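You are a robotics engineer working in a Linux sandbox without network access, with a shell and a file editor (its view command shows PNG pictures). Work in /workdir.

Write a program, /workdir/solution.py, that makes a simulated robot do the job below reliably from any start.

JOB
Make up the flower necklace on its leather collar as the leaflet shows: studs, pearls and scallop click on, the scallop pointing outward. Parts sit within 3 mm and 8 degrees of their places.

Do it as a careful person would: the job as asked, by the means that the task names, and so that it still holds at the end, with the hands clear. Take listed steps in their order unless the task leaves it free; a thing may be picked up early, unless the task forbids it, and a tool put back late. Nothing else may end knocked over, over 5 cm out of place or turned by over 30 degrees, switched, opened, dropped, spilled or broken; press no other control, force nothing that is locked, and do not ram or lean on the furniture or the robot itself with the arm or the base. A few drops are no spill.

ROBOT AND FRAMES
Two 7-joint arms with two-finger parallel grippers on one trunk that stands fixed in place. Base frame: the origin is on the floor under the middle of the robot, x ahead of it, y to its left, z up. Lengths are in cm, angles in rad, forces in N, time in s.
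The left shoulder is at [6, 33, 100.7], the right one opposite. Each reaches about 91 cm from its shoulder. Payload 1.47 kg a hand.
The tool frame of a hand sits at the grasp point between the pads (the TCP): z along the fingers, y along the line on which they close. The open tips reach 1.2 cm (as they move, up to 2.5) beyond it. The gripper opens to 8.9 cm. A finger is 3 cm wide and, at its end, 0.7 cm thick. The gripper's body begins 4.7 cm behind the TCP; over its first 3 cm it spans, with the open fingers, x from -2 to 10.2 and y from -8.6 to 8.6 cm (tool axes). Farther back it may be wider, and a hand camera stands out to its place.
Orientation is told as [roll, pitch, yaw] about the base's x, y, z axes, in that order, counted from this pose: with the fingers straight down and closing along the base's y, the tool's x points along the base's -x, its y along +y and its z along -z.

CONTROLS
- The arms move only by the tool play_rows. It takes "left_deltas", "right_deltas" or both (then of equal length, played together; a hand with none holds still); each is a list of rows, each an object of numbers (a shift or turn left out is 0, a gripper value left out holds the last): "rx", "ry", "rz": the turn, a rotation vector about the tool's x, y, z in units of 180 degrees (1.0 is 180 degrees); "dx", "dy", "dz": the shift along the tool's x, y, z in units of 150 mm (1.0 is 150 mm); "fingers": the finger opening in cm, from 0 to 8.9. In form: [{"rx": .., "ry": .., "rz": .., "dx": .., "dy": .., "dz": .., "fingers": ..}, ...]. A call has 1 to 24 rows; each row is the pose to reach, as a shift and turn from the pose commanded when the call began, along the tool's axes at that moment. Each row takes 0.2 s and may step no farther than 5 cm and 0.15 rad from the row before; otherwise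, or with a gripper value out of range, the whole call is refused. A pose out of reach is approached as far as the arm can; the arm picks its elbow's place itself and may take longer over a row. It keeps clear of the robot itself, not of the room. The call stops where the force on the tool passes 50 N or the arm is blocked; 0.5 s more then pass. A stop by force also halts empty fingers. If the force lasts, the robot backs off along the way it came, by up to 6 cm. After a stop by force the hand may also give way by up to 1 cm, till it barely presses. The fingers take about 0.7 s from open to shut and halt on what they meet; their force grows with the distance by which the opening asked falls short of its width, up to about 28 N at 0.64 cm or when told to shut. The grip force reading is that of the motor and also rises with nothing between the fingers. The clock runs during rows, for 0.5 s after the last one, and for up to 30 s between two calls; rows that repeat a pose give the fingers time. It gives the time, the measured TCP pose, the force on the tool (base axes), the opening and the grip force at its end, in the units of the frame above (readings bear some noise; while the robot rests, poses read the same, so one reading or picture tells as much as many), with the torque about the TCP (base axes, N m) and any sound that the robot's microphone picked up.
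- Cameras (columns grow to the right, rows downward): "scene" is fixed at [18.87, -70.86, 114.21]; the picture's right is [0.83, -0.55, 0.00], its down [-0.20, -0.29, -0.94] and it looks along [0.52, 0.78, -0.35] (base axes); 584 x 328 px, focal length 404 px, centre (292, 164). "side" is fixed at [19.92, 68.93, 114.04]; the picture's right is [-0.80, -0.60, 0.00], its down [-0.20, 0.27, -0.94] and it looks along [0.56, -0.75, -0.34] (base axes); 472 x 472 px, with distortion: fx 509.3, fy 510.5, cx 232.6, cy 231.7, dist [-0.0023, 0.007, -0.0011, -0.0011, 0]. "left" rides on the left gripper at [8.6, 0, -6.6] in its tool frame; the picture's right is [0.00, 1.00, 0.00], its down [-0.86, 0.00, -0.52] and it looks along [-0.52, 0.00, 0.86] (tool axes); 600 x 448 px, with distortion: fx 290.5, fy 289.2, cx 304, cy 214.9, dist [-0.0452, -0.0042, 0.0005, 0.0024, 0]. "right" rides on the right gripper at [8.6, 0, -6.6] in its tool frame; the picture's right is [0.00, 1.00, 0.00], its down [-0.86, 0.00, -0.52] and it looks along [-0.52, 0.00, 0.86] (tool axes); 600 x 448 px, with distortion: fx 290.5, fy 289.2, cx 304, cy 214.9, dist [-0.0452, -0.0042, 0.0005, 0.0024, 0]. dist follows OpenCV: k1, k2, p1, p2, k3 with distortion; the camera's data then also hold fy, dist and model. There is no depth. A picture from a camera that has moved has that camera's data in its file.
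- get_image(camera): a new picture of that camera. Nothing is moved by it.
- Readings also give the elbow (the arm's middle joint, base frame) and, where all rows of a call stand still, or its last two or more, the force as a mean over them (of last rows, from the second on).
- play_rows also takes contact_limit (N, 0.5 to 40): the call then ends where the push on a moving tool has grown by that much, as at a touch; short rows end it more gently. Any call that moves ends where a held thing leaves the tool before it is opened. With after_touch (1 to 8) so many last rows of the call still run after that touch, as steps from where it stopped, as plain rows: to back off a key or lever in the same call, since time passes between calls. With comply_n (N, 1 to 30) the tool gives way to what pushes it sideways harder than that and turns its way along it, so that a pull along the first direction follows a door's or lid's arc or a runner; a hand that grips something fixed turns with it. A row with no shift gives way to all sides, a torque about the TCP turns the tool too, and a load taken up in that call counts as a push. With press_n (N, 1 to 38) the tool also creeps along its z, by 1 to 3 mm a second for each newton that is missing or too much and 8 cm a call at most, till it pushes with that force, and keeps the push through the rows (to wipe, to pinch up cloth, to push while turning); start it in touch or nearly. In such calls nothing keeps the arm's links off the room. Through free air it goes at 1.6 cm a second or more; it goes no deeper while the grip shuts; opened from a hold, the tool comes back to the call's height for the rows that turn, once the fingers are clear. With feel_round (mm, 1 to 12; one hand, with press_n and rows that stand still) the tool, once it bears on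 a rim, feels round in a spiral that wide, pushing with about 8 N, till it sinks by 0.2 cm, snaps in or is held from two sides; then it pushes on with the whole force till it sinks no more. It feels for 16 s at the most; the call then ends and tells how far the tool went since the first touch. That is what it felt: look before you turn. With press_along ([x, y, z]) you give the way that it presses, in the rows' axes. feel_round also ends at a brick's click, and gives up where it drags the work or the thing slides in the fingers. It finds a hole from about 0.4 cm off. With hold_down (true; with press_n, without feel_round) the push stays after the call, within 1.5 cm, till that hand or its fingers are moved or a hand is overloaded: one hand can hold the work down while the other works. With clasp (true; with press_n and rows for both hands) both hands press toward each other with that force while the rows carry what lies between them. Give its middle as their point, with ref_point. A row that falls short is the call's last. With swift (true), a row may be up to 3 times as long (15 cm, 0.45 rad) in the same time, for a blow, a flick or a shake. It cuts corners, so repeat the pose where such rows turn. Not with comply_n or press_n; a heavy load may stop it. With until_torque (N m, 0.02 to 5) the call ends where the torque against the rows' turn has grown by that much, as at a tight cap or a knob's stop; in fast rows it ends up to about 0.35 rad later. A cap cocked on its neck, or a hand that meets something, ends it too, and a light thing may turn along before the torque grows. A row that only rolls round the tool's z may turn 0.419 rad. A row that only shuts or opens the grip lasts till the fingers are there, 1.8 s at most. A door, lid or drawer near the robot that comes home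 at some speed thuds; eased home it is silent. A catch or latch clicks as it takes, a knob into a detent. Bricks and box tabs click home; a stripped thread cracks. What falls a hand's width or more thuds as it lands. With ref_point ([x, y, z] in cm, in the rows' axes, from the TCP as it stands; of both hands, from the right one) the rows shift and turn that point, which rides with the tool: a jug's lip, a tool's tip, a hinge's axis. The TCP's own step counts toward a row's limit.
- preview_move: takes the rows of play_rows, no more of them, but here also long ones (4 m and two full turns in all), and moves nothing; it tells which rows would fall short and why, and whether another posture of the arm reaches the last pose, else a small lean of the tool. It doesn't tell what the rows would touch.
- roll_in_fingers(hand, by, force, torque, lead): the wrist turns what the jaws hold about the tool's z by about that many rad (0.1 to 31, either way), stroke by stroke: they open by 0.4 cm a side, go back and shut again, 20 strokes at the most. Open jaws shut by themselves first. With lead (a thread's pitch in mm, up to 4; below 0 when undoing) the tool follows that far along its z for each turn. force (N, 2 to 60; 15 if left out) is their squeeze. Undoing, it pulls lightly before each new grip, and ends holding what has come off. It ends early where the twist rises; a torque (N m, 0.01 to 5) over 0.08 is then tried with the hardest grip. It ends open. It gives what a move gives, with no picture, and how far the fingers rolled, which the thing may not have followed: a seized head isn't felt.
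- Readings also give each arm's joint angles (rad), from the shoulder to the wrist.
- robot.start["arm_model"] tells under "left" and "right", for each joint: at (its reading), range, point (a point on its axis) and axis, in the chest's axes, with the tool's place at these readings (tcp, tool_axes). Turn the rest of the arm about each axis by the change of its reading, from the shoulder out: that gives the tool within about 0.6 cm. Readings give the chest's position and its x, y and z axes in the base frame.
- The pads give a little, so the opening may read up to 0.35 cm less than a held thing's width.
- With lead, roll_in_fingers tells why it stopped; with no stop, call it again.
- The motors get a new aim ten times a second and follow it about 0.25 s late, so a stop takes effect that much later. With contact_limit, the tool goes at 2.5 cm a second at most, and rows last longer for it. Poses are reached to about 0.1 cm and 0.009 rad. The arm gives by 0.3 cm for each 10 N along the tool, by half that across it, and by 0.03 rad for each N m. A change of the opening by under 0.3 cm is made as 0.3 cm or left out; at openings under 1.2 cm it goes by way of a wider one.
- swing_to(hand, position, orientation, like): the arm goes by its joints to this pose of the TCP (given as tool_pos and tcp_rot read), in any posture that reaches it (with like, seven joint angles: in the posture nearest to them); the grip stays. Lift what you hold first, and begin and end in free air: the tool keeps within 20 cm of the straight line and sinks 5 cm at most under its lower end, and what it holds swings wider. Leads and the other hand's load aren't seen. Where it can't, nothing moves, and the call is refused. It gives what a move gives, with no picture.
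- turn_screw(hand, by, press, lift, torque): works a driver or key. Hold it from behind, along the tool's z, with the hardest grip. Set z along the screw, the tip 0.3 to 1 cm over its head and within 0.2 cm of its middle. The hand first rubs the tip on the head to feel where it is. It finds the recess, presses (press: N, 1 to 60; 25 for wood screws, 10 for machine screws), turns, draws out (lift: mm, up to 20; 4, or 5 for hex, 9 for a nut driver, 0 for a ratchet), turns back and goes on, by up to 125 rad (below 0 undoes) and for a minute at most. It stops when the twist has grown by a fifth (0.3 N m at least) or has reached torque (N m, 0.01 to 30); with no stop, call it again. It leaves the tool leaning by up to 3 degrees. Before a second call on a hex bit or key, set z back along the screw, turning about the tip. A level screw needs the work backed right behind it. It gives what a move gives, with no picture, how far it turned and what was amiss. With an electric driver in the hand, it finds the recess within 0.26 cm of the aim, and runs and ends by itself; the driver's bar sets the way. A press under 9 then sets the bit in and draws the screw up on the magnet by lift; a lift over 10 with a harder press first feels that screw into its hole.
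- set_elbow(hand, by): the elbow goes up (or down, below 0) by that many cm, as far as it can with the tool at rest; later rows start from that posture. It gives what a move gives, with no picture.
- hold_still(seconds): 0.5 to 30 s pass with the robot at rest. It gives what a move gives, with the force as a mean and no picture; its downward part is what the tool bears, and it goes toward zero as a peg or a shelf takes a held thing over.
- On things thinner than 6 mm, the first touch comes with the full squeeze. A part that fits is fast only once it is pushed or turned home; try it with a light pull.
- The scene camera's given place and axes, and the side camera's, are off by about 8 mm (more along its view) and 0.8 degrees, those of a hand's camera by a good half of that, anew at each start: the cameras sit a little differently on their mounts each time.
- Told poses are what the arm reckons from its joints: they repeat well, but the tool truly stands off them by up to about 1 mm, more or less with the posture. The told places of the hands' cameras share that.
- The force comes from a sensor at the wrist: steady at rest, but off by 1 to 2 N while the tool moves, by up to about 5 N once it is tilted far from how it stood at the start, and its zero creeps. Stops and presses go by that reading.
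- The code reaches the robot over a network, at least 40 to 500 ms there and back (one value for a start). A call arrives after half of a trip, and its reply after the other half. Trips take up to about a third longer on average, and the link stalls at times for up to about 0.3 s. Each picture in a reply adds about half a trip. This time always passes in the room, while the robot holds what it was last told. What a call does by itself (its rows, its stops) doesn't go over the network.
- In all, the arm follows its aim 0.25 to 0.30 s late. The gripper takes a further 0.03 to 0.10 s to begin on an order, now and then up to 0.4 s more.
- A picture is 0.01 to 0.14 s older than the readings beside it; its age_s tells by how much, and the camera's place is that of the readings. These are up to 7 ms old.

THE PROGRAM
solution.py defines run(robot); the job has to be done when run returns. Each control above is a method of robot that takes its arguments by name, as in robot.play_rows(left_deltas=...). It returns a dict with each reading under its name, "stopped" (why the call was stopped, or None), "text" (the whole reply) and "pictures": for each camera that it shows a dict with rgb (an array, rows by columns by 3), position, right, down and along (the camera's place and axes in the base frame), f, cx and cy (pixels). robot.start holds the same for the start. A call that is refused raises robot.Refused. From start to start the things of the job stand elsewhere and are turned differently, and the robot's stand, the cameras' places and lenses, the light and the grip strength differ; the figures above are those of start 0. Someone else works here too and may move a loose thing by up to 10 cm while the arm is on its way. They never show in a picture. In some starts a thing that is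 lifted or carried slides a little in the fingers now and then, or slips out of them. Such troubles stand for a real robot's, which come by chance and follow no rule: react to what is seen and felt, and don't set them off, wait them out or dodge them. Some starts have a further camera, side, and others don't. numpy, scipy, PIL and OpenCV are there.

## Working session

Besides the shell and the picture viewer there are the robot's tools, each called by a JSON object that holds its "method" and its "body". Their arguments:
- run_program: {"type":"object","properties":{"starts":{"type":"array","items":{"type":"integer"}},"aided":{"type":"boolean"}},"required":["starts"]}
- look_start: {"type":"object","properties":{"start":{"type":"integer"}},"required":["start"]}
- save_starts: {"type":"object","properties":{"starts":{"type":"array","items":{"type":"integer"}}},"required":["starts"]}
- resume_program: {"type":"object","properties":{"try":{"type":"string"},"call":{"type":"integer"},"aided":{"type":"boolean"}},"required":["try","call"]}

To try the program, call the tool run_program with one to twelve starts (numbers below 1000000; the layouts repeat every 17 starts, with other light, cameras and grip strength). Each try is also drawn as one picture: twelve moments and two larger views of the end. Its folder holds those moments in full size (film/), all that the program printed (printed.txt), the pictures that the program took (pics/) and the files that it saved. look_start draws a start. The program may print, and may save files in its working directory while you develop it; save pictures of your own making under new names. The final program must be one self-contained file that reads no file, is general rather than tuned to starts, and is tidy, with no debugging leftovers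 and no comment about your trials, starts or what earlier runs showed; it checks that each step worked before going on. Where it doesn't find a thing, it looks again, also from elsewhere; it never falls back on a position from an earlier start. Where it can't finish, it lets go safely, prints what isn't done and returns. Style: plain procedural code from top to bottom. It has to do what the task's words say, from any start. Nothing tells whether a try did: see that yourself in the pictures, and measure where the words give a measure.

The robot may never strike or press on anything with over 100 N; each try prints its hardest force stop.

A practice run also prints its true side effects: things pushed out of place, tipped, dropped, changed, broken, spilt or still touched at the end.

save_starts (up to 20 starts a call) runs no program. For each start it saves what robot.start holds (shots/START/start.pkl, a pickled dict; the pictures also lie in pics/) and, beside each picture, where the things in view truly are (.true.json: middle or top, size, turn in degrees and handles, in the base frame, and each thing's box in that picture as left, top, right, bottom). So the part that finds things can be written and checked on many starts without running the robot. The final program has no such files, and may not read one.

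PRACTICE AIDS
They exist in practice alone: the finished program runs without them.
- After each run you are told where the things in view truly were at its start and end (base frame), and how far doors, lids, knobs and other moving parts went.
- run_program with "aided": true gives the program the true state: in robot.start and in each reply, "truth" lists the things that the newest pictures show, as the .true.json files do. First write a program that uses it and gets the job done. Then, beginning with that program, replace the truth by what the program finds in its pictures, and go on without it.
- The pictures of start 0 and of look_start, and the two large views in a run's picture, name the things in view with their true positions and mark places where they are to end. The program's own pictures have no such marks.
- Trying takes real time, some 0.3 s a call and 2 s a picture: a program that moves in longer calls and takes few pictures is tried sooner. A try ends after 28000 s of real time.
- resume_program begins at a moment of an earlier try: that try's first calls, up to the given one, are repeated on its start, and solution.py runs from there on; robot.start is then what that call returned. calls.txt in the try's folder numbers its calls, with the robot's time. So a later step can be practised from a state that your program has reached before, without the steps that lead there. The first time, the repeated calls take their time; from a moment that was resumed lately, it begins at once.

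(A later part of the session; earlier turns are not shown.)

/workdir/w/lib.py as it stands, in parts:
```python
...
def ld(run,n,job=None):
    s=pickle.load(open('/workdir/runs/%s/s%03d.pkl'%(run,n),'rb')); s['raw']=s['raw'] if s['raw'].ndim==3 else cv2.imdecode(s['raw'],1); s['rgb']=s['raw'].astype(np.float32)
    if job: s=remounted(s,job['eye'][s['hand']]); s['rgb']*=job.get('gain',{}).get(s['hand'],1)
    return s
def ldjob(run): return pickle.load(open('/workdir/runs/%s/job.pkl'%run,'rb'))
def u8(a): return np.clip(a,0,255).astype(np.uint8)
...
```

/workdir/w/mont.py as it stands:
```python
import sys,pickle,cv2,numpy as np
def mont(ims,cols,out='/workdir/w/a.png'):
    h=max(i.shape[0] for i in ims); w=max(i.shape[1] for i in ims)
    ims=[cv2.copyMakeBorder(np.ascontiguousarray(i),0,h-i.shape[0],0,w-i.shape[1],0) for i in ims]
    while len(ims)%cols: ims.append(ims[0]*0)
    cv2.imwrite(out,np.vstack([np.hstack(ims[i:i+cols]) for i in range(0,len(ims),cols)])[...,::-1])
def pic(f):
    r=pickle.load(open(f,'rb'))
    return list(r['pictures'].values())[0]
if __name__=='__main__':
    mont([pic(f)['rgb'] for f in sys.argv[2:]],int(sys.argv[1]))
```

```bash
cd /workdir; cat src/30_parts.py src/40_plan.py
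```

```text
# ------------------------------------------------------------------ the parts

def lathe(profile, at=(0.0, 0.0, 0.0)):
    return np.array([radius * toward(angle) + z * UP + at for radius, z in profile for angle in np.arange(24) * np.pi / 12])


def dome(radius, foot, top, power=2.0):
    angles = np.linspace(0, 1.5, 7)
    return list(zip(radius * np.cos(angles) ** (2 / power), foot + (top - foot) * np.sin(angles) ** (2 / power)))


def convex_pieces(kind):
    """A part's shape in its own frame, as clouds of points whose hulls make it up."""
    if kind == "pearl":
        return [lathe([(0.467, 0.0), (0.618, 0.3)] + dome(0.679, 0.595, 1.29, 2.36))]
    if kind == "stud":
        return [lathe([(0.665, 0.44)] + dome(0.67, 0.62, 1.32, 2.7))]
    if kind == "scallop":
        fan = [(1.07, 0, 0) + 2.165 * toward(a) for a in np.linspace(-1.025, 1.025, 9)] + [(0.55, 0.63, 0), (0.55, -0.63, 0)]
        return [lathe(dome(0.712, 0.78, 0.9)), np.r_[fan, fan + 0.72 * UP]]
    petal = dome(0.356 * RADIUS[kind], 0.477, 0.96) + dome(0.356 * RADIUS[kind], 0.477, 0.0)[1:]
    return [lathe(petal, 0.65 * RADIUS[kind] * toward(k * np.pi / 3)) for k in range(6)] + [lathe([(0.65, 0.0), (0.65, 0.9)])]


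SHAPES = {kind: convex_pieces(kind) for kind in RADIUS}


def finger_points(narrowest, widest):
    """Points (tool frame) on the ends of the two fingers, as they move between these openings."""
    tip = tip_depth(narrowest)
    one = np.array([(x, y, tip - up) for x in np.linspace(-1.5, 1.5, 13) for up, thick in ((0, 0.68), (0.9, 0.8), (1.8, 1.1), (3.6, 1.1))
                    for y in np.linspace(narrowest / 2, widest / 2 + thick, 4)])
    return one, one * [1, -1, 1]


def silhouette(shot, kind, pose):
    """The points of a part (own frame) that form its outline in a picture, and the outline's normals."""
    hulls = []
    position, axes = shot["tool"]
    fingers = [position + side @ axes.T for side in finger_points(shot["opening"], shot["opening"] + 0.3)]
    for piece in SHAPES[kind] + fingers:
        flat = project(shot, placed(piece, pose) if len(hulls) < len(SHAPES[kind]) else piece)
        order = cv2.convexHull(np.float32(flat), returnPoints=False).ravel()
        order = np.r_[order, order[0]]
        sides = np.diff(flat[order], axis=0)
        lengths = np.linalg.norm(sides, axis=1) + 1e-9
        hulls.append((piece[order], flat[order], np.r_[0, np.cumsum(lengths)], sides @ [[0, -1], [1, 0]] / lengths[:, None]))
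    points, normals = [], []
    for hull in hulls[:len(SHAPES[kind])]:
        corners, _, way, outward = hull
        marks = np.linspace(0, way[-1], int(np.clip(way[-1] / 1.3, 8, 200)), endpoint=False)
        along = np.stack([np.interp(marks, way, corners[:, k]) for k in range(3)], axis=1)
        pixels, free = project(shot, placed(along, pose)), np.ones(len(marks), bool)
        for other in hulls:
            if other is not hull and other[0][:, 2].max() > corners[:, 2].min():
                free &= (pixels @ other[3].T - (other[1][:-1] * other[3]).sum(axis=1)).max(axis=1) > 1.0
        points.append(along[free])
        normals.append(outward[np.searchsorted(way, marks, "right") - 1][free])
    return np.concatenate(points), np.concatenate(normals)


def nearest_edges(shot, kind, pixels, normals, reach):
    """The sharpest change of colour along each normal (for a stud: the end of turquoise), and whether there is one."""
    if not len(pixels):
        return pixels, np.zeros(0, bool)
    steps = np.arange(-reach - 1, reach + 1.01, 0.25)
    lines = np.float32(pixels[:, None] + normals[:, None] * steps[:, None])
    tones = np.sqrt(np.maximum(cv2.remap(shot["rgb"], lines, None, cv2.INTER_CUBIC), 0) + 10)
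    tones = tones - 0.5 * tones.mean(axis=2, keepdims=True)
    change = tones[:, 8:] - tones[:, :-8]
    change = change @ [0.8, -0.5, -0.3] if kind == "stud" else np.linalg.norm(change, axis=2)
    change = gaussian_filter1d(change, 1.5, axis=1)
    best = change.argmax(axis=1)
    found = (best > 0) & (best < change.shape[1] - 1) & (change.max(axis=1) > 0.5)
    return pixels + normals * steps[4 + best, None], found


def fit_part(shots, kind, pose, z_slack=0.001, yaw_slack=3.0):
    """The pose whose outline suits the pictures best, and the share of the outline that they confirm."""
    start = pose = np.array(pose, float)
    stiffness = np.array([0.3, 0.3, 1 / z_slack, 1e3 if kind in ROUND else 1 / yaw_slack])
    for reach in (4, 3, 2, 1.5):
        gaps, slopes, count = [], [], 0
        for shot in shots:
            points, normals = silhouette(shot, kind, pose)
            pixels = project(shot, placed(points, pose))
            edges, found = nearest_edges(shot, kind, pixels, normals, reach)
            nudged = np.array([project(shot, placed(points, pose + nudge)) for nudge in np.eye(4) * 1e-3])
            gaps.append(((edges - pixels) * normals).sum(axis=1)[found])
            slopes.append(((nudged - pixels) * normals * 1e3).sum(axis=2).T[found])
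            count += len(points)
        gaps, slopes, step = np.concatenate(gaps), np.concatenate(slopes), np.zeros(4)
        for _ in range(6):
            weighted = slopes.T / (1 + ((gaps - slopes @ step) * 3 / reach) ** 2)
            step = np.linalg.solve(weighted @ slopes + np.diag(stiffness ** 2), weighted @ gaps + stiffness ** 2 * (start - pose))
        pose = pose + step
    return pose, (abs(gaps - slopes @ step) < (1.3 if kind == "scallop" else 1.0)).sum() / max(count, 25)


def colour_maps(rgb):
    """Where a plan view (0.1 cm a pixel) has each of the parts' colours."""
    tone = np.log(rgb + 8)
    warm, gold = tone[..., 0] - tone[..., 1], tone[..., 1] - tone[..., 2]
    ground = cv2.medianBlur(np.uint8(np.clip(rgb[..., 2], 0, 255)), 61)
    white = (abs(warm - 0.05) < 0.15) & (abs(gold - 0.05) < 0.16) & (rgb[..., 2] > 1.3 * ground + 5)
    return {"red flower": (warm > 0.6) & (gold < 0.5), "white flower": white, "yellow flower": (gold > 0.72) & (warm < 0.45),
            "scallop": (abs(warm - 0.4) < 0.2) & (gold < 0.22), "stud": warm < -0.45, "pearl": white}


def spot_parts(shot, middle, half):
    """The parts that a picture shows within half of the middle, taken to stand on the middle's level."""
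    grid = level_grid(middle[:3] + 0.6 * UP, half + 3, 0.1)
    maps = colour_maps(sample(shot["rgb"], project(shot, grid)))
    away = np.hypot(*np.mgrid[-30:31, -30:31]) * 0.1
    angles = np.arange(72) * np.pi / 36
    parts = []
    for kind, colour in maps.items():
        radius = 1.35 if kind == "scallop" else RADIUS[kind]
        inner, outer = away < 0.75 * radius, abs(away - 1.2 * radius - 0.25) < 0.2
        score = cv2.filter2D(np.float32(colour), -1, inner / inner.sum() - outer / outer.sum())
        score = cv2.GaussianBlur(score, (0, 0), 1.5)[30:-30, 30:-30]
        for _ in range(24):
            _, best, _, (column, row) = cv2.minMaxLoc(score)
            if best < 0.55:
                break
            cv2.circle(score, (column, row), int(15 * radius), 0, -1)
            row, column = row + 30, column + 30
            pose = np.r_[grid[row, column, :2], middle[2], 0.0]
            if kind == "pearl" and any(name == "white flower" and apart(pose, other) < 1.7 for name, other in parts):
                continue
            around = (np.c_[np.sin(angles), np.cos(angles)] * 10)[None]
            if kind == "scallop":
                cap = sample(np.float32(maps["yellow flower"]), around * 1.8 + [column, row])[0]
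                pose[3] = np.angle(-cap @ np.exp(1j * angles))
                pose[:3] -= 1.85 * toward(pose[3])
            elif "flower" in kind:
                petals = sample(np.float32(colour), around * 0.9 * radius + [column, row])[0]
                pose[3] = np.angle(petals @ np.exp(6j * angles)) / 6
            pose, support = fit_part([shot], kind, pose, z_slack=0.15)
            SEEN.append((kind, pose, best, support))  #dbg
            if support > 0.7:
                parts.append((kind, pose))
    return parts

# ------------------------------------------------------------------ what lies where

def note_parts(job, hand, shot, middle, half):
    """Renews the list of loose parts around the middle from a picture."""
    seen = spot_parts(shot, middle, half)
    for name, pose, _ in job["done"]:
        pixel = project(shot, on_collar(job, hand, pose)[:3] + 0.6 * UP)
        alike = ("pearl", name) if name == "white flower" else (name,)
        seen = [(kind, part) for kind, part in seen
                if kind not in alike or apart(part, on_level(shot, pixel, part[2] + 0.6)[0]) > RADIUS[name] + 0.3]
    kept = [(kind, pose) for kind, pose in job["loose"] if apart(pose, middle) > 4.0
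            and not any(kind == name and apart(pose, other) < 1.3 for name, other in seen)]
    job["loose"] = kept + seen


def note_ledges(job, hand, shot, middle):
    """Notes where the felt of a tray or the board lies around the middle: they stand above the table."""
    collar = job["collar"][hand]
    grid = level_grid([middle[0], middle[1], collar[2] + TRAY], 4.8, 0.4)
    rgb = sample(cv2.GaussianBlur(shot["rgb"], (0, 0), 2.0), project(shot, grid))
    points = grid[(rgb[..., 0] < 1.1 * rgb[..., 2]) & (rgb[..., 2] > 45)]
    points = points[np.hypot(*(points - middle[:3])[:, :2].T) > 2.0]
    board = abs((points - collar[:3]) @ turn_z(collar[3])[:, 1]) < BOARD_HALF + 0.5
    job["ledges"] = [(x, y, 0.4 if high else 0.9, collar[2] + (BOARD if high else TRAY)) for (x, y, _), high in zip(points, board)]


def obstacles(job, hand):
    """All known things as upright cylinders: rows of x, y, radius and top."""
    things = list(job["ledges"])
    for x, y, radius, top in FIXTURES:
        x, y, top = placed([x, y, top], job["collar"][hand])
        things.append((x, y, radius, top))
    for kind, pose in job["loose"] + [(kind, on_collar(job, hand, pose)) for kind, pose, _ in job["done"]]:
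        things.append((pose[0], pose[1], RADIUS[kind], pose[2] + HEIGHT[kind]))
        if kind == "scallop":
            things.append((*placed([1.7, 0, 0], pose)[:2], 1.75, pose[2] + 0.75))
    return np.array(things)


def safe_height(job, hand, start, end):
    """A level that is clear of everything near the line from start to end."""
    things = obstacles(job, hand)
    line = np.linspace(start[:2], end[:2], 30)
    near = np.linalg.norm(things[:, None, :2] - line, axis=2).min(axis=1) - things[:, 2] < 4.5
    return max([start[2], end[2], *things[near, 3]]) + 0.7


# ------------------------------------------------------------------ choosing a stance

def rate_stances(job, hand, point, in_tool, openings, headings, lean):
    """How well each heading suits for bringing a point of the tool to the point: reach and room for the fingers."""
    things = obstacles(job, hand)
    away = np.hypot(*(things[:, :2] - point[:2]).T)
    own = (away < 0.6) | ((away < 2.0) & (things[:, 2] == 1.75))
    things = things[~own & (away - things[:, 2] < 5) & (things[:, 3] > point[2] - (0.6 if openings[1] == 0 else -0.2))]
    fingers = np.concatenate(finger_points(*openings)) - in_tool * [1, 0, 1]
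    merits = []
    for heading in headings:
        axes = stance(heading, lean)
        twist, span = abs(wrap(heading - bearing(hand, point))), stretch(hand, point - axes @ in_tool, axes)
        if twist > 1.8 or span > 63.3:
            merits.append(-np.inf)
            continue
        spots = (point + fingers @ axes.T)[:, None]
        beside = np.linalg.norm(spots[..., :2] - things[:, :2], axis=2) - things[:, 2]
        room = np.maximum(beside, 1.5 * (spots[..., 2] - things[:, 3])).min(initial=0.4)
        merits.append(4 * room - 0.2 * twist - 0.3 * max(0, span - 62))
    return np.array(merits)


def grasp_point(job, hand, kind, lean):
    """Where in the tool's frame a part's underside is to lie: near the lower corner of the leaning fingers."""
    ahead, up = np.array([np.cos(lean), 0, np.sin(lean)]), np.array([np.sin(lean), 0, -np.cos(lean)])
    inset = np.clip((0.53 * np.cos(lean) - 0.25) / np.sin(lean), 0.2, 0.35 if kind == "scallop" else 1.1)
    return np.array([-1.5, job["middle"][hand], tip_depth(2 * RADIUS[kind])]) + inset * ahead - TIP_GAP * up


def plan_grasp(job, hand, kind, pose, goal):
    """(heading to pick, heading to place, lean), or None. One lean for both keeps the part upright."""
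    width, best = 2 * RADIUS[kind], (-np.inf, None)
    turns = np.pi + np.arange(1 if kind == "scallop" else 48) * np.pi / 24
    groups = 1 if kind in ROUND + ("scallop",) else 8
    for lean in (0.15, 0.22, 0.29, 0.36, 0.43, 0.5, 0.58, 0.68, 0.8):
        in_tool = grasp_point(job, hand, kind, lean)
        picks = rate_stances(job, hand, pose[:3], in_tool, (width, width + 1.0), pose[3] + turns, lean).reshape(-1, groups)
        puts = rate_stances(job, hand, goal[:3], in_tool, (width, width + 0.6), goal[3] + turns, lean).reshape(-1, groups)
        picks += job["vary"] * job["dice"].random(picks.shape)
        merits = picks.max(axis=0) + puts.max(axis=0) - 1.5 * abs(lean - 0.3)
        k = merits.argmax()
        if merits[k] > best[0]:
            best = (merits[k], (pose[3] + turns[picks[:, k].argmax() * groups + k], goal[3] + turns[puts[:, k].argmax() * groups + k], lean))
    note("plan", kind, best[0], best[1] and np.r_[wrap(np.array(best[1][:2])), best[1][2]])  #dbg
    return best[1]


def plan_press(job, hand, top):
    """(heading, lean) for pressing on a part's top with the shut fingers, as upright as the arm's reach allows."""
    headings, best = bearing(hand, top) + np.arange(-9, 10) * 0.15, (-np.inf, (bearing(hand, top), 0.45))
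    for lean in np.arange(0.02, 0.6, 0.05):
        merits = rate_stances(job, hand, top, PRESS_POINT, (0, 0), headings, lean) - 2 * lean
        if merits.max() > best[0]:
            best = (merits.max(), (headings[merits.argmax()], lean))
    return best[1]
```

```bash
cd /workdir; cat src/50_hands.py src/60_job.py src/dev.py; cat w/lib.py
```

```text
# ------------------------------------------------------------------ handling a part

def feel_down(job, hand, fast, slow, limit=2.5, sideways=(0.0, 0.0)):
    """Lowers the hand, the last stretch gently, until it touches. True if it did."""
    position, axes = job["aim"][hand]
    drops = np.linspace(0, fast, int(np.ceil(fast / 0.45)) + 1)[1:] if fast > 0 else [0.0]
    drops = np.r_[drops, np.linspace(max(fast, 0), fast + slow, int(np.clip(slow / 0.11, 1, 23 - len(drops))) + 1)[1:]]
    return not play(job, hand, [(position + np.r_[sideways, -drop], axes) for drop in drops], contact_limit=limit)


def holds(job, hand, kind):
    return -0.45 < job["now"][hand + "_grip_width"] - 2 * RADIUS[kind] < 0.25


def in_hand(tool, held):
    """The pose of a held part, from the tool's pose and the part's pose in the tool."""
    return np.r_[tool[0] + tool[1] @ held[:3], heading_of(tool[1]) + held[3]]


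def in_tool(tool, pose):
    return np.r_[(pose[:3] - tool[0]) @ tool[1], pose[3] - heading_of(tool[1])]


def see_held(shot, kind, held):
    return fit_part([shot], kind, in_hand(shot["tool"], held), yaw_slack=0.001 if kind == "scallop" else 3.0)


def nearest(parts, kind, point, reach):
    poses = [pose for name, pose in parts if name == kind and apart(pose, point) < reach]
    return min(poses, key=lambda pose: apart(pose, point), default=None)


def triangulate(shots, kind, poses):
    """A part's pose from where two pictures show it, and how well they bear it out."""
    rays = [pose[:3] + 0.6 * UP - shot["place"] for shot, pose in zip(shots, poses)]
    along = np.linalg.lstsq(np.c_[rays[0], -rays[1]], shots[1]["place"] - shots[0]["place"], rcond=None)[0]
    return fit_part(shots, kind, np.r_[shots[0]["place"] + along[0] * rays[0] - 0.6 * UP, poses[0][3]], z_slack=1.0)


def let_go(job, hand):
    """Opens the fingers a little and lifts them straight up, clear of what stands near."""
    if job["now"][hand + "_grip_force"] > 5 and job["now"][hand + "_grip_width"] > 0.5:
        set_fingers(job, hand, job["now"][hand + "_grip_width"] + 0.7)
    position = job["aim"][hand][0]
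    tips = position - 2.9 * UP
    shift(job, hand, max(2.5, safe_height(job, hand, tips, tips) - tips[2]) * UP, step=1.0)


def pick(job, hand, kind, pose, goal):
    """Grips the part near the pose. Gives its pose in the tool and the stance for placing it, or None."""
    heading, _, lean = plan_grasp(job, hand, kind, pose, goal)
    above = look_from(job, hand, pose[:3] + 19 * UP, heading, lean)
    note_parts(job, hand, above, pose, 12)
    note_ledges(job, hand, above, pose)
    pose = nearest(job["loose"], kind, pose, 2.0)
    plan = None if pose is None else plan_grasp(job, hand, kind, pose, goal)
    if plan is None:
        note("not there")  #dbg
        return None
    heading, _, lean = plan
    opening, lift = 2 * RADIUS[kind] + 1.0, max(2.2, safe_height(job, hand, pose, pose) - pose[2])
    position = pose[:3] + lift * UP - stance(heading, lean) @ grasp_point(job, hand, kind, lean)
    if not travel(job, hand, position, heading, lean, position[2] + 0.5, fingers=opening, settle=3, step=2.0):
        return None
    close = photo(job, hand)
    again = nearest(spot_parts(close, pose, 2.0), kind, pose, 1.5)
    if again is None:
        note("gone")  #dbg
        return None
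    found, support = triangulate([above, close], kind, [pose, again])
    note("at", found, support, found[2] - job["collar"][hand][2])  #dbg
    if support < 0.65 or not TABLE - 0.5 < found[2] - job["collar"][hand][2] < 1.8:
        return None
    pose[:] = found
    heading, put_heading, lean = plan = plan_grasp(job, hand, kind, pose, goal) or plan
    axes = stance(heading, lean)
    position = pose[:3] - axes @ grasp_point(job, hand, kind, lean)
    drop = max(job["aim"][hand][0][2] - position[2], safe_height(job, hand, pose, pose) - pose[2])
    if not travel(job, hand, position + drop * UP, heading, lean, position[2] + drop, step=2.0):
        return None
    rise = TIP_GAP + (tip_depth(2 * RADIUS[kind]) - tip_depth(opening)) * np.cos(lean)
    touched = feel_down(job, hand, drop + rise - 0.55, 1.1, limit=2.0)
    floor = measured(job, hand)[0][2]
    note("touch", touched, floor + rise - position[2], force(job, hand))  #dbg
    if not touched or abs(floor + rise - position[2]) > 0.35 + 0.1 * job["vary"]:
        let_go(job, hand)
        return None
    shift(job, hand, 0.5 * UP)
    move(job, hand, [(np.r_[position[:2], floor + rise], axes)])
    set_fingers(job, hand, 0.0)
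    note("grip", job["now"][hand + "_grip_width"], job["now"][hand + "_grip_force"], force(job, hand), measured(job, hand)[0][2] - floor - rise)  #dbg
    if holds(job, hand, kind):
        shot = photo(job, hand)
        expected = in_tool(shot["tool"], pose)
        expected[1] = job["middle"][hand]
        gripped, support = see_held(shot, kind, expected)
        note("held", in_tool(shot["tool"], gripped), in_tool(shot["tool"], gripped) - in_tool(shot["tool"], pose), support)  #dbg
        if support > 0.45 and apart(gripped, pose) < 0.35:
            job["loose"] = [(name, other) for name, other in job["loose"] if other is not pose]
            job["middle"][hand] = (job["middle"][hand] + in_tool(shot["tool"], gripped)[1]) / 2
            turned = 0.0 if kind in ROUND else gripped[3] - pose[3] - wrap(heading_of(shot["tool"][1]) - heading)
            return in_tool(shot["tool"], gripped), put_heading - turned, lean
    set_fingers(job, hand, opening)
    let_go(job, hand)
    return None


def carry(job, hand, kind, held, target, heading, lean):
    """Brings the held part to the target, just over what is in the way. False if it is lost."""
    start = in_hand(job["aim"][hand], held)
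    level = max(safe_height(job, hand, start, target - 0.7 * UP), start[2] + 1.5)
    position = target - stance(heading, lean) @ held[:3]
    if not shift(job, hand, (level - start[2]) * UP, step=1.5) or not holds(job, hand, kind):
        return False
    across = position + (level - target[2]) * UP
    if not travel(job, hand, across, heading, lean, across[2], step=2.5) or not holds(job, hand, kind):
        return False
    return move(job, hand, [(position, stance(heading, lean))], step=0.5, contact_limit=4.0) and holds(job, hand, kind)


def thread(job, hand, place, held):
    """Lines the held part up over its post by sight, and lowers it on. True once it is on."""
    kind, pose, post_top = place
    nudges = [np.zeros(3)] * 2 + [0.1 * toward(k * 2.4) for k in range(5)]
    for _ in range(14):
        shot = photo(job, hand)
        track_collar(job, hand, shot)
        part, support = see_held(shot, kind, held)
        goal = on_collar(job, hand, pose)
        slid = apart(part, in_hand(shot["tool"], held))
        error = goal[:3] - part[:3] + nudges[0]
        note("line up", shot["n"], error, "slid", slid, support, "yaw", wrap(part[3] - goal[3], np.pi / 3))  #dbg
        if support < 0.4 or slid > 0.09:
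            return False
        over = part[2] - goal[2] - (post_top - pose[2])
        if np.hypot(*error[:2]) > 0.12:
            shift(job, hand, np.r_[error[:2], 0.35 - over])
            continue
        feel_down(job, hand, 0, over + post_top - pose[2] + 0.2, 3.0, error[:2])
        high = in_hand(measured(job, hand), held)[2] - goal[2]
        note("down", high, job["now"]["stopped"] and 1, force(job, hand))  #dbg
        if not holds(job, hand, kind):
            return False
        if high < post_top - pose[2] - 0.2:
            if high > 0.3:
                feel_down(job, hand, 0, high + 0.3, 4.0)
                note("down again", in_hand(measured(job, hand), held)[2] - goal[2], force(job, hand))  #dbg
            return True
        nudges.pop(0)
        if not nudges:
            break
        shift(job, hand, 0.65 * UP)
    return False


def set_down(job, hand, kind, held, lean):
    """Puts the held part on a free spot of the board, to be gripped afresh."""
    here, things = in_hand(job["aim"][hand], held), obstacles(job, hand)
    things = things[things[:, 3] > job["collar"][hand][2] + BOARD + 0.1]
    spots = [on_collar(job, hand, (x, y * SIDE[hand], BOARD, 0))[:3] for x, y in ((-9.7, 10), (-10.3, 7.5), (-7.5, 10.8), (-9.7, -10))]
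    spot = max(spots, key=lambda spot: min(2.5, (np.hypot(*(things[:, :2] - spot[:2]).T) - things[:, 2]).min()))
    heading = heading_of(job["aim"][hand][1])
    if carry(job, hand, kind, held, spot + 1.0 * UP, heading, lean):
        feel_down(job, hand, 0, 1.6)
        job["loose"].append((kind, np.r_[spot, here[3]]))
    let_go(job, hand)


def sits(job, hand, place, shot):
    """Whether the picture shows the part at its place. If it is near it, it joins the loose parts."""
    kind, pose, _ = place
    goal = on_collar(job, hand, pose)
    part = nearest(spot_parts(shot, goal, 2.0), kind, goal, 2.5)
    if part is None:
        note("does not sit")  #dbg
        return False
    part = fit_part([shot], kind, np.r_[on_level(shot, project(shot, part[:3] + 0.6 * UP), goal[2] + 0.65)[0] - 0.6 * UP, part[3]])[0]
    turned = 0.0 if kind in ROUND else wrap(part[3] - goal[3], 2 * np.pi if kind == "scallop" else np.pi / 3)
    note("sits", kind, part[:3] - goal[:3], np.degrees(turned))  #dbg
    if apart(part, goal) < 0.22 and abs(turned) < 0.09:
        return True
    job["loose"].append((kind, part))
    return False


def press(job, hand, place):
    """Presses a part home with the shut finger tips, harder if it does not click. True if it is home."""
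    kind, pose, _ = place
    top = on_collar(job, hand, pose)[:3] + HEIGHT[kind] * UP
    heading, lean = plan_press(job, hand, top)
    axes = stance(heading, lean)
    position = top - 0.6 * np.sin(lean) * toward(heading) - axes @ PRESS_POINT
    lift = safe_height(job, hand, top, top) + 0.5 - top[2]
    if not travel(job, hand, position + lift * UP, heading, lean, position[2] + lift, fingers=0.0, settle=3, step=2.0):
        return False
    if not feel_down(job, hand, lift - 0.5, 0.9):
        let_go(job, hand)
        return False
    start = measured(job, hand)[0]
    note("press", wrap(heading), lean, "touch", start[2] - position[2], force(job, hand))  #dbg
    way, clicks = -UP - 0.26 * toward(bearing(hand, top)), job["clicks"]
    for limit in (26.0, 40.0):
        aim = job["aim"][hand][0]
        if play(job, hand, [(aim + way * depth, axes) for depth in np.linspace(0, 0.125 * limit, 21)[1:]], contact_limit=limit):
            shift(job, hand, -way * 0.125 * limit, step=0.5)
        note("pressed", job["clicks"] - clicks, force(job, hand) @ turn_z(bearing(hand, top)), (measured(job, hand)[0] - start) @ turn_z(bearing(hand, top)))  #dbg
        if job["clicks"] > clicks:
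            break
    let_go(job, hand)
    return job["clicks"] > clicks

# ------------------------------------------------------------------ the job

def park(job, hand):
    spot = np.array([55.0, 38.0 * SIDE[hand], 96.0])
    if np.linalg.norm(job["aim"][hand][0] - spot) > 2:
        shift(job, hand, max(0.0, 88.0 - job["aim"][hand][0][2]) * UP)
        travel(job, hand, spot, 0.0, 0.2, 96.0, step=4.0)


def take_turn(job, hand):
    park(job, "left" if hand == "right" else "right")


def survey(job, hand, spots):
    """Looks over the table at these spots (ahead of and outward from the collar) for loose parts."""
    take_turn(job, hand)
    for ahead, outward in spots:
        middle = job["collar"][hand][:3] + [ahead, outward * SIDE[hand], TRAY]
        note_parts(job, hand, look_at(job, hand, middle, 0.0, 0.45, 24), middle, 16)
    note("loose", [(k[:3], p[:2].round(1).tolist()) for k, p in job["loose"]])  #dbg


def choose(job, place):
    """The nearest loose part for a place and a hand that can bring it there, or None."""
    kind = place[0]
    goal = on_collar(job, "left", place[1])
    its_side = goal[:2] + [0, 25 * np.sign(place[1][1])]
    for pose in sorted((pose for name, pose in job["loose"] if name == kind), key=lambda pose: apart(pose, its_side)):
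        for hand in sorted(SIDE, key=lambda hand: apart(pose, shoulder(hand)) + apart(goal, shoulder(hand))):
            if plan_grasp(job, hand, kind, pose, on_collar(job, hand, place[1])):
                return hand, pose
    return None


def fit_on(job, place):
    """One go at putting a part on its place. True if it sits there, clicked home if it is of that kind."""
    kind, pose, post_top = place
    choice = choose(job, place)
    for spots in SEARCH:
        for hand in sorted(SIDE, key=lambda hand: -SIDE[hand] * pose[1]):
            if choice is None:
                survey(job, hand, spots)
                choice = choose(job, place)
    if choice is None:
        return False
    hand, loose = choice
    take_turn(job, hand)
    grasp = pick(job, hand, kind, loose, on_collar(job, hand, pose))
    if grasp is None:
        return False
    held, heading, lean = grasp
    hover = on_collar(job, hand, (pose[0], pose[1], post_top + 0.45, 0))[:3]
    if not (carry(job, hand, kind, held, hover, heading, lean) and thread(job, hand, place, held)):
        note("TROUBLE", job["now"]["text"][-400:])  #dbg
        if holds(job, hand, kind):
            set_down(job, hand, kind, held, lean)
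        return False
    let_go(job, hand)
    shot = photo(job, hand)
    track_collar(job, hand, shot)
    return sits(job, hand, place, shot) and ("flower" in kind or press(job, hand, place))


def run(robot):
    job = {"robot": robot, "now": robot.start, "eye": {hand: np.zeros(6) for hand in SIDE}, "gain": dict.fromkeys(SIDE, 1.0),
           "mount": {hand: [] for hand in SIDE}, "loose": [], "middle": dict.fromkeys(SIDE, 0.0), "clicks": 0, "ledges": [], "done": [],
           "vary": 0.0, "dice": np.random.default_rng(0)}
    job["aim"] = {hand: measured(job, hand) for hand in SIDE}
    job["collar"] = dict.fromkeys(SIDE, find_collar(job))
    for hand in ("right", "left"):
        park(job, hand)
    for hand in ("right", "left"):
        take_turn(job, hand)
        calibrate(job, hand)
        survey(job, hand, SEARCH[0])
    for step in STEPS:
        for place in step:
            for attempt in range(4):
                note("=====", place, attempt, job["now"]["clock"])  #dbg
                job["vary"] = 0.5 * attempt
                if fit_on(job, place):
                    job["done"].append(place)
                    break
            else:
                break
    for hand in SIDE:
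        park(job, hand)
    print("done", len(job["done"]))

import pickle, time  #dbg
np.set_printoptions(precision=2, suppress=True, linewidth=200)  #dbg
def note(*a): print(*[round(float(x), 2) if isinstance(x, (float, np.floating)) else x for x in a], file=open("log.txt", "a"))  #dbg
def keep(job, shot, hand, reply):  #dbg
    pickle.dump(dict(shot, rgb=None, hand=hand, truth=reply.get("truth"), raw=cv2.imencode(".png", RAW[0])[1]), open("s%03d.pkl" % shot["n"], "wb"))  #dbg
    pickle.dump({k: job[k] for k in ("eye", "collar", "gain")}, open("job.pkl", "wb"))  #dbg
    job["calls"] = job.get("calls", 0) + 1  #dbg
    print("pic", shot["n"], file=open("trace.txt", "a"))  #dbg
    for t in reply.get("truth") or []:  #dbg
        q = (np.array(t.get("centre", [0, 0, 0])) - shot["tool"][0]) @ shot["tool"][1]  #dbg
        if np.linalg.norm(q - [-0.5, 0, 2.2]) < 1.5: note("  true", shot["n"], q, t.get("tilt"), t.get("yaw"))  #dbg
def trace(job, hand, options): print(job["now"]["clock"], hand, options, job["now"]["text"].replace("\n", " | "), file=open("trace.txt", "a"))  #dbg
RAW, SEEN = [None], []  #dbg
import sys,glob,pickle,os,numpy as np
src=''.join(open(f).read() for f in sorted(glob.glob('/workdir/src/[0-9]*.py')))
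exec(open('/workdir/src/dev.py').read()); exec(src)
from mont import mont
def ld(run,n,job=None):
    s=pickle.load(open('/workdir/runs/%s/s%03d.pkl'%(run,n),'rb')); s['raw']=s['raw'] if s['raw'].ndim==3 else cv2.imdecode(s['raw'],1); s['rgb']=s['raw'].astype(np.float32)
    if job: s=remounted(s,job['eye'][s['hand']]); s['rgb']*=job.get('gain',{}).get(s['hand'],1)
    return s
def ldjob(run): return pickle.load(open('/workdir/runs/%s/job.pkl'%run,'rb'))
def u8(a): return np.clip(a,0,255).astype(np.uint8)
import json
def truth(start):
    out={}
    for f in glob.glob('/workdir/shots/%d/pics/*.true.json'%start):
        for t in json.load(open(f))['things']:
            k={'turquoise stud':'stud','pearl':'pearl'}.get(t['name']) or {3.0:'yellow flower',3.4:'white flower',4.0:'red flower'}[t['size'][0]]
            out[tuple(t['centre'][:2])]=(k,np.array([*t['centre'][:2],74.82,np.radians(t['yaw'])]))
    return list(out.values())
RUNS=[('009_start%d'%s,s) for s in (1,2)]+[('010_start%d'%s,s) for s in range(3,11)]
def leather(run,hand,job):
    ns=range(1,8) if hand=='left' else range(10,17)
    return np.median([np.median(sample(s['rgb'],project(s,level_grid(placed([-5.8,0,0],job['collar'][hand]),2,.2))),axis=(0,1)) for s in (ld(run,n,job) for n in ns)],axis=0)

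def note(*a): pass
def drawp(im,sh,k,p,col=(0,255,0),sc=1,off=(0,0)):
    pts,_=silhouette(sh,k,p)
    for q in (project(sh,placed(pts,p))+.5-off)*sc-.5: cv2.circle(im,(int(round(q[0])),int(round(q[1]))),0,col,-1)
def crop(sh,box=(190,170,410,390),sc=2,parts=()):
    im=cv2.resize(u8(sh['rgb'])[box[1]:box[3],box[0]:box[2]],None,fx=sc,fy=sc,interpolation=cv2.INTER_CUBIC)
    for k,p in parts: drawp(im,sh,k,p,sc=sc,off=box[:2])
    cv2.putText(im,str(sh['n']),(3,15),0,.5,(255,255,255)); return im
```

```bash
cd /workdir; head -70 runs/012_start13/log.txt | cut -c1-170
```

```text
rough side 0.94 [70.75 -3.   76.    0.06]
view right 1 0.92 [71.75 -3.   75.5   0.02] 162
view right 2 0.9 [71.75 -3.   75.5   0.02] 154
view right 3 0.87 [71.75 -3.   75.    0.02] 159
view right 4 0.87 [71.75 -3.25 75.    0.02] 168
view right 5 0.87 [71.5  -3.25 75.    0.07] 171
view right 6 0.87 [71.25 -2.5  75.   -0.08] 153
view right 7 0.89 [71.75 -3.   75.5  -0.03] 164
mount right [-0.04  0.04 -0.03 -0.    0.    0.  ] [71.7  -2.99 75.61  0.  ] [0.03 0.02 0.02 0.03 0.01 0.01 0.03] [233.1   97.09  42.06]
loose [('stu', [59.2, -26.6]), ('pea', [59.2, -33.0]), ('yel', [59.1, -39.5]), ('stu', [66.1, -33.1]), ('stu', [73.2, -33.1])]
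view left 10 0.93 [71.5  -2.75 74.5   0.02] 171
view left 11 0.92 [71.75 -3.   74.5   0.02] 170
view left 12 0.91 [71.5  -3.25 74.5  -0.03] 163
view left 13 0.91 [71.   -3.75 74.5   0.02] 159
view left 14 0.91 [71.   -2.5  74.5  -0.08] 167
view left 15 0.9 [72.   -2.5  74.5   0.02] 172
view left 16 0.89 [72.   -2.75 74.5  -0.03] 173
mount left [ 0.02 -0.19 -0.98 -0.    0.01  0.  ] [71.74 -3.12 75.77 -0.  ] [0.03 0.01 0.02 0.01 0.03 0.01 0.01] [182.06 127.48  75.95]
loose [('stu', [59.2, -26.6]), ('pea', [59.2, -33.0]), ('yel', [59.1, -39.5]), ('stu', [66.1, -33.1]), ('stu', [73.2, -33.1]), ('red', [71.1, 27.4]), ('whi', [63.3, 22.0]
===== ('yellow flower', (1.87, 7.66, 0.0, 1.5707963267948966), 1.45) 0 95.5
plan yellow flower 2.83 [ 0.49 -1.31  0.36]
plan yellow flower 2.83 [ 0.49 -1.31  0.36]
plan yellow flower 2.83 [ 0.49 -1.31  0.36]
at [78.93 32.8  75.01  0.23] 0.88 -0.76
plan yellow flower 2.83 [ 0.36 -1.44  0.36]
touch True -0.15 [ 0.4 -0.4  0. ]
grip 2.75 27.9 [ 0.  -0.3 -0.1] -0.02
  true 21 [-0.87 -0.13  2.36] 0 -47.0
held [-0.89 -0.03  2.66 -0.13] [ 0.01 -0.03  0.   -0.  ] 0.93
  true 22 [-0.85 -0.05  2.42] 1 -150.0
collar 112 [71.71 -3.12 75.78 -0.  ]
line up 22 [-0.01 -0.04 -1.98] slid 0.04 0.94 yaw 0.0
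down 0.05 1 [-0.3  0.   0.7]
collar 122 [71.74 -3.08 75.79 -0.01]
sits yellow flower [0.03 0.   0.05] 0.42
===== ('white flower', (-2.49, 4.955, 0.0, 1.5707963267948966), 1.45) 0 127.6
plan white flower 3.14 [-0.19 -0.66  0.29]
plan white flower 3.14 [-0.19 -0.66  0.29]
plan white flower 3.14 [-0.2  -0.66  0.29]
at [63.32 21.98 74.96 -0.07] 0.87 -0.83
plan white flower 3.14 [-0.2  -0.66  0.29]
touch True -0.13 [-0.2 -0.2 -0.1]
grip 3.36 28.3 [-0.1 -0.3  0. ] 0.01
  true 26 [-0.61 -0.12  2.38] 0 -64.0
held [-0.59 -0.04  2.75  0.12] [-0.01 -0.02 -0.   -0.01] 0.95
  true 27 [-0.59 -0.11  2.46] 0 -90.0
collar 148 [71.77 -3.1  75.79 -0.01]
line up 27 [ 0.09 -0.12 -1.94] slid 0.0 0.96 yaw -0.0
  true 28 [-0.63 -0.04  2.49] 0 -90.0
collar 149 [71.77 -3.11 75.8  -0.01]
line up 28 [-0.07  0.02 -1.77] slid 0.01 0.96 yaw -0.0
down -0.01 1 [-0.3 -0.2  0.3]
collar 152 [71.76 -3.12 75.79 -0.01]
sits white flower [ 0.02 -0.08  0.05] -0.16
===== ('red flower', (-4.3, 0.0, 0.0, 1.5707963267948966), 1.45) 0 161.9
plan red flower 3.07 [ 0.39 -0.53  0.29]
plan red flower 3.07 [ 0.39 -0.53  0.29]
plan red flower 3.08 [ 0.38 -0.53  0.29]
at [71.12 27.38 74.95  0.39] 0.87 -0.84
plan red flower 3.07 [ 0.39 -0.53  0.29]
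touch True -0.12 [ 0.  -0.8  0. ]
grip 3.84 27.7 [-0.1 -0.3 -0.6] -0.02
  true 32 [-0.66 -0.21  2.38] 0 -98.0
held [-0.68 -0.04  2.64  0.01] [-0.01  0.02 -0.    0.  ] 0.95
  true 33 [-0.61 -0.11  2.31] 0 -150.0
collar 153 [71.79 -3.08 75.77 -0.01]
line up 33 [-0.   -0.09 -1.89] slid 0.01 0.94 yaw 0.0
down 0.01 1 [-0.4  0.1 -0.2]
collar 157 [71.82 -3.12 75.78 -0.01]
sits red flower [ 0.04 -0.08  0.05] 0.54
```

```bash
cd /workdir; sed -n 70,400p runs/012_start13/log.txt | grep -v -E "^(collar|plan|  true)" | cut -c1-210 | head -120; cd w; python3 -c "
from lib import *
job=ldjob('012_start13')
ims=[]
for n in (1,8,9):
    s=ld('012_start13',n); ims.append(u8(s['raw']))
for n in (1,8,9):
    s=ld('012_start13',n,job); ims.append(u8(s['rgb']))
mont(ims,3)
"; cat mont.py
```

```text
sits red flower [ 0.04 -0.08  0.05] 0.54
===== ('white flower', (-2.49, -4.955, 0.0, 1.5707963267948966), 1.45) 0 195.4
loose [('pea', [59.2, -33.0]), ('stu', [70.2, 21.0]), ('stu', [65.0, 34.7]), ('pea', [64.2, 28.3]), ('pea', [72.0, 33.7]), ('pea', [77.2, 20.1]), ('stu', [59.2, -26.6]), ('yel', [59.1, -39.5]), ('stu', [66.2, -
loose [('pea', [59.2, -33.0]), ('stu', [59.2, -26.6]), ('yel', [59.1, -39.5]), ('stu', [66.2, -33.1]), ('stu', [73.2, -33.1]), ('stu', [70.2, 21.0]), ('stu', [65.0, 34.7]), ('pea', [64.2, 28.4]), ('pea', [72.0,
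loose [('stu', [70.2, 21.0]), ('stu', [65.0, 34.7]), ('pea', [64.2, 28.4]), ('pea', [72.0, 33.8]), ('pea', [77.2, 20.1]), ('yel', [59.1, -39.5]), ('stu', [73.2, -33.1]), ('stu', [59.2, -26.6]), ('stu', [66.2, -
loose [('pea', [77.2, 20.1]), ('yel', [59.1, -39.5]), ('stu', [73.2, -33.1]), ('stu', [59.2, -26.6]), ('stu', [66.2, -33.1]), ('stu', [70.3, 21.0]), ('pea', [64.2, 28.3]), ('stu', [65.0, 34.7]), ('pea', [72.0, 
===== ('white flower', (-2.49, -4.955, 0.0, 1.5707963267948966), 1.45) 1 252.6
loose [('pea', [77.2, 20.1]), ('stu', [70.3, 21.0]), ('pea', [64.2, 28.3]), ('stu', [65.0, 34.7]), ('pea', [72.0, 33.7]), ('whi', [73.2, -26.7]), ('stu', [59.1, -26.6]), ('pea', [59.1, -33.0]), ('yel', [59.1, -
not there
===== ('white flower', (-2.49, -4.955, 0.0, 1.5707963267948966), 1.45) 2 266.0
loose [('pea', [77.2, 20.1]), ('stu', [70.3, 21.0]), ('pea', [64.2, 28.3]), ('stu', [65.0, 34.7]), ('pea', [72.0, 33.7]), ('pea', [59.1, -33.0]), ('stu', [59.2, -26.7]), ('yel', [59.1, -39.5]), ('stu', [73.2, -
loose [('pea', [59.1, -33.0]), ('stu', [59.2, -26.7]), ('yel', [59.1, -39.5]), ('stu', [73.2, -33.1]), ('stu', [66.2, -33.1]), ('stu', [70.2, 21.1]), ('stu', [65.0, 34.7]), ('pea', [72.0, 33.8]), ('pea', [64.2,
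loose [('stu', [70.2, 21.1]), ('stu', [65.0, 34.7]), ('pea', [72.0, 33.8]), ('pea', [64.2, 28.4]), ('pea', [77.2, 20.1]), ('yel', [59.1, -39.5]), ('stu', [73.2, -33.1]), ('stu', [59.2, -26.6]), ('stu', [66.2, -
loose [('pea', [77.2, 20.1]), ('yel', [59.1, -39.5]), ('stu', [73.2, -33.1]), ('stu', [59.2, -26.6]), ('stu', [66.2, -33.1]), ('stu', [70.3, 21.0]), ('pea', [64.2, 28.3]), ('stu', [65.0, 34.7]), ('pea', [72.0, 
===== ('white flower', (-2.49, -4.955, 0.0, 1.5707963267948966), 1.45) 3 317.9
loose [('pea', [77.2, 20.1]), ('stu', [70.3, 21.0]), ('pea', [64.2, 28.3]), ('stu', [65.0, 34.7]), ('pea', [72.0, 33.8]), ('stu', [59.2, -26.7]), ('pea', [59.2, -33.1]), ('yel', [59.1, -39.4]), ('stu', [73.2, -
loose [('stu', [59.2, -26.7]), ('pea', [59.2, -33.1]), ('yel', [59.1, -39.4]), ('stu', [73.2, -33.1]), ('stu', [66.2, -33.1]), ('stu', [70.3, 21.1]), ('stu', [65.0, 34.7]), ('pea', [72.0, 33.8]), ('pea', [64.2,
loose [('stu', [70.3, 21.1]), ('stu', [65.0, 34.7]), ('pea', [72.0, 33.8]), ('pea', [64.2, 28.4]), ('pea', [77.2, 20.1]), ('yel', [59.1, -39.4]), ('stu', [59.2, -26.7]), ('stu', [73.2, -33.1]), ('stu', [66.2, -
loose [('pea', [77.2, 20.1]), ('yel', [59.1, -39.4]), ('stu', [59.2, -26.7]), ('stu', [73.2, -33.1]), ('stu', [66.2, -33.1]), ('stu', [70.3, 21.0]), ('pea', [64.2, 28.3]), ('stu', [65.0, 34.7]), ('pea', [72.0, 
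===== ('stud', (1.87, -7.66, 0.9, 0.0), 1.45) 0 373.4
at [ 73.17 -33.15  75.04  -0.  ] 0.82 -0.57
touch True -0.24 [ 0.5 -0.5  1.2]
grip 1.41 28.0 [ 0.3 -0.7  0.9] 0.0
held [-0.57 -0.04  2.64  0.  ] [ 0.04 -0.09  0.01 -0.  ] 0.67
line up 77 [-0.06 -0.01 -1.02] slid 0.1 0.65 yaw 0.27
TROUBLE 7, -2.878]
right_wrist_force: [0.4, -0.3, 0.6]
right_ft_torque: [0.06, 0.12, 0.02]
right_grip_width: 1.41
right_grip_force: 27.7
right_joint angles: [0.033, 0.867, 0.394, 1.398, -0.489, 0.675, 0.337]
right_elbow: [31.41, -30.1, 115.9]
right joints allow a turn about the tool's z of: [3.316, -3.665]
chest position: [0.01, 0.01, 100.71]
chest axes: [[1.0, 0.0, 0.0], [0.0, 1.0, 0.0], [0.0, 0.0, 1.0]]
===== ('stud', (1.87, -7.66, 0.9, 0.0), 1.45) 1 412.1
at [ 66.16 -33.1   74.98  -0.  ] 0.82 -0.62
touch True -0.19 [ 0.4 -0.8  1.2]
grip 1.41 27.9 [ 0.4 -1.   0.6] -0.04
held [-0.84 -0.01  2.67  0.  ] [ 0.02 -0.01  0.01  0.  ] 0.93
line up 81 [-0.08 -0.04 -1.01] slid 0.1 0.69 yaw 0.27
TROUBLE 358, -2.874]
right_wrist_force: [0.6, -0.6, 0.4]
right_ft_torque: [0.08, 0.13, 0.03]
right_grip_width: 1.41
right_grip_force: 27.8
right_joint angles: [0.033, 0.833, 0.368, 1.484, -0.515, 0.55, 0.37]
right_elbow: [30.9, -30.31, 116.8]
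right joints allow a turn about the tool's z of: [3.491, -3.665]
chest position: [0.01, 0.01, 100.71]
chest axes: [[1.0, 0.0, 0.0], [0.0, 1.0, 0.0], [0.0, 0.0, 1.0]]
===== ('stud', (1.87, -7.66, 0.9, 0.0), 1.45) 2 449.1
gone
===== ('stud', (1.87, -7.66, 0.9, 0.0), 1.45) 3 456.9
at [ 59.21 -26.66  75.03  -0.  ] 0.78 -0.55
touch True -0.23 [ 1.  -1.   0.8]
grip 1.41 27.7 [ 0.7 -0.8  0.6] 0.01
held [-0.51 -0.01  2.7   0.12] [ 0.04 -0.01  0.01 -0.  ] 0.64
line up 87 [-0.13  0.01 -1.02] slid 0.08 0.68 yaw 0.38
line up 88 [ 0.07 -0.01 -0.9 ] slid 0.08 0.63 yaw 0.39
down 0.38 1 [ 0.9 -0.1  0.9]
line up 89 [-0.19 -0.05 -0.98] slid 0.08 0.7 yaw 0.4
line up 90 [ 0.04 -0.05 -0.89] slid 0.08 0.73 yaw 0.4
down 0.4 1 [1.5 0.7 1. ]
line up 91 [-0.07 -0.   -1.04] slid 0.08 0.75 yaw 0.41
down 0.38 1 [1.  0.6 0.6]
line up 92 [-0.21  0.11 -0.99] slid 0.08 0.6 yaw 0.41
line up 93 [-0.01 -0.07 -0.9 ] slid 0.08 0.68 yaw 0.41
down 0.77 1 [ 1.3 -0.4  0.8]
line up 94 [-0.   -0.14 -1.43] slid 0.08 0.75 yaw 0.41
line up 95 [ 0.06  0.01 -0.9 ] slid 0.08 0.68 yaw 0.41
down 0.76 1 [ 1.1 -0.5  1.2]
line up 96 [ 0.04  0.21 -1.39] slid 0.08 0.73 yaw 0.41
line up 97 [ 0.03 -0.03 -0.93] slid 0.08 0.64 yaw 0.41
down 0.39 1 [ 1.1 -0.1  1. ]
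line up 98 [-0.26 -0.07 -0.97] slid 0.08 0.69 yaw 0.42
line up 99 [ 0.06  0.03 -0.96] slid 0.08 0.71 yaw 0.42
down 0.38 1 [2.8 2.1 0.1]
TROUBLE 18, 1.442, -0.407, 0.625, 0.3]
right_elbow: [31.0, -29.3, 116.49]
right joints allow a turn about the tool's z of: [3.491, -3.665]
chest position: [0.02, 0.01, 100.71]
chest axes: [[1.0, 0.0, -0.0001], [0.0, 1.0, 0.0], [0.0001, 0.0, 1.0]]
stopped in row 8 (right hand): the force on the tool changed by as much as was asked; the commanded pose now lies on the row's line, as far along as the tool got
===== ('pearl', (5.19, 6.88, 0.0, 0.0), 0.55) 0 532.8
at [72.   33.74 75.08  0.  ] 1.0 -0.7
touch True -0.22 [ 0.5 -0.3 -0.9]
grip 1.36 28.1 [ 0.8 -0.4 -1.4] -0.01
held [-1.11 -0.02  2.59 -0.  ] [-0.03  0.01 -0.02  0.  ] 0.88
line up 103 [ 0.01 -0.14 -0.96] slid 0.01 0.83 yaw 0.04
line up 104 [-0.    0.07 -0.88] slid 0.01 0.92 yaw 0.04
down 0.26 1 [ 0.3  0.1 -0.7]
sits pearl [-0.01  0.03  0.05] 0.0
press -0.39 0.32 touch -0.02 [ 0.2 -0.2 -0.2]
pressed 1 [-0.37 -0.15  1.2 ] [-0.01 -0.02 -0.16]
===== ('pearl', (-1.87, 8.54, 0.0, 0.0), 0.55) 0 582.6
at [64.22 28.34 75.07 -0.  ] 1.0 -0.7
touch True -0.21 [ 0.4 -0.5 -0.5]
grip 1.36 28.5 [ 0.6 -0.4 -1.1] 0.01
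held [-0.51 -0.02  2.72  0.13] [0.02 0.01 0.01 0.  ] 0.83
line up 109 [ 0.09  0.02 -1.02] slid 0.02 0.88 yaw 0.13
down 0.2 1 [ 1.1 -0.5  0.6]
sits pearl [-0.03 -0.06  0.05] 0.0
press -0.4 0.07 touch -0.02 [ 0.7 -0.3  0.6]
pressed 1 [-0.17  0.14  0.9 ] [-0.09  0.04 -0.09]
===== ('pearl', (-6.745, 3.6, 0.0, 0.0), 0.55) 0 626.9
gone
===== ('pearl', (-6.745, 3.6, 0.0, 0.0), 0.55) 1 633.0
not there
===== ('pearl', (-6.745, 3.6, 0.0, 0.0), 0.55) 2 636.0
at [77.17 26.85 75.05  0.  ] 1.0 -0.71
touch True -0.2 [ 0.9  0.1 -0.6]
grip 1.36 28.1 [ 0.8  0.  -0.6] 0.01
held [-0.68 -0.01  2.69 -0.01] [-0.01  0.02 -0.    0.  ] 0.82
line up 117 [ 0.12 -0.15 -0.97] slid 0.08 0.87 yaw 0.12
line up 118 [ 0.01  0.05 -0.88] slid 0.08 0.91 yaw 0.12
down 0.15 1 [0.6 0.2 0. ]
sits pearl [-0.01  0.03  0.05] 0.0
press -0.5 0.02 touch -0.01 [0.7 0.4 0.9]
pressed 1 [-0.21  0.8   2.2 ] [-0.05 -0.01 -0.12]
import sys,pickle,cv2,numpy as np
def mont(ims,cols,out='/workdir/w/a.png'):
    h=max(i.shape[0] for i in ims); w=max(i.shape[1] for i in ims)
    ims=[cv2.copyMakeBorder(np.ascontiguousarray(i),0,h-i.shape[0],0,w-i.shape[1],0) for i in ims]
    while len(ims)%cols: ims.append(ims[0]*0)
    cv2.imwrite(out,np.vstack([np.hstack(ims[i:i+cols]) for i in range(0,len(ims),cols)])[...,::-1])
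def pic(f):
    r=pickle.load(open(f,'rb'))
    return list(r['pictures'].values())[0]
if __name__=='__main__':
    mont([pic(f)['rgb'] for f in sys.argv[2:]],int(sys.argv[1]))
```

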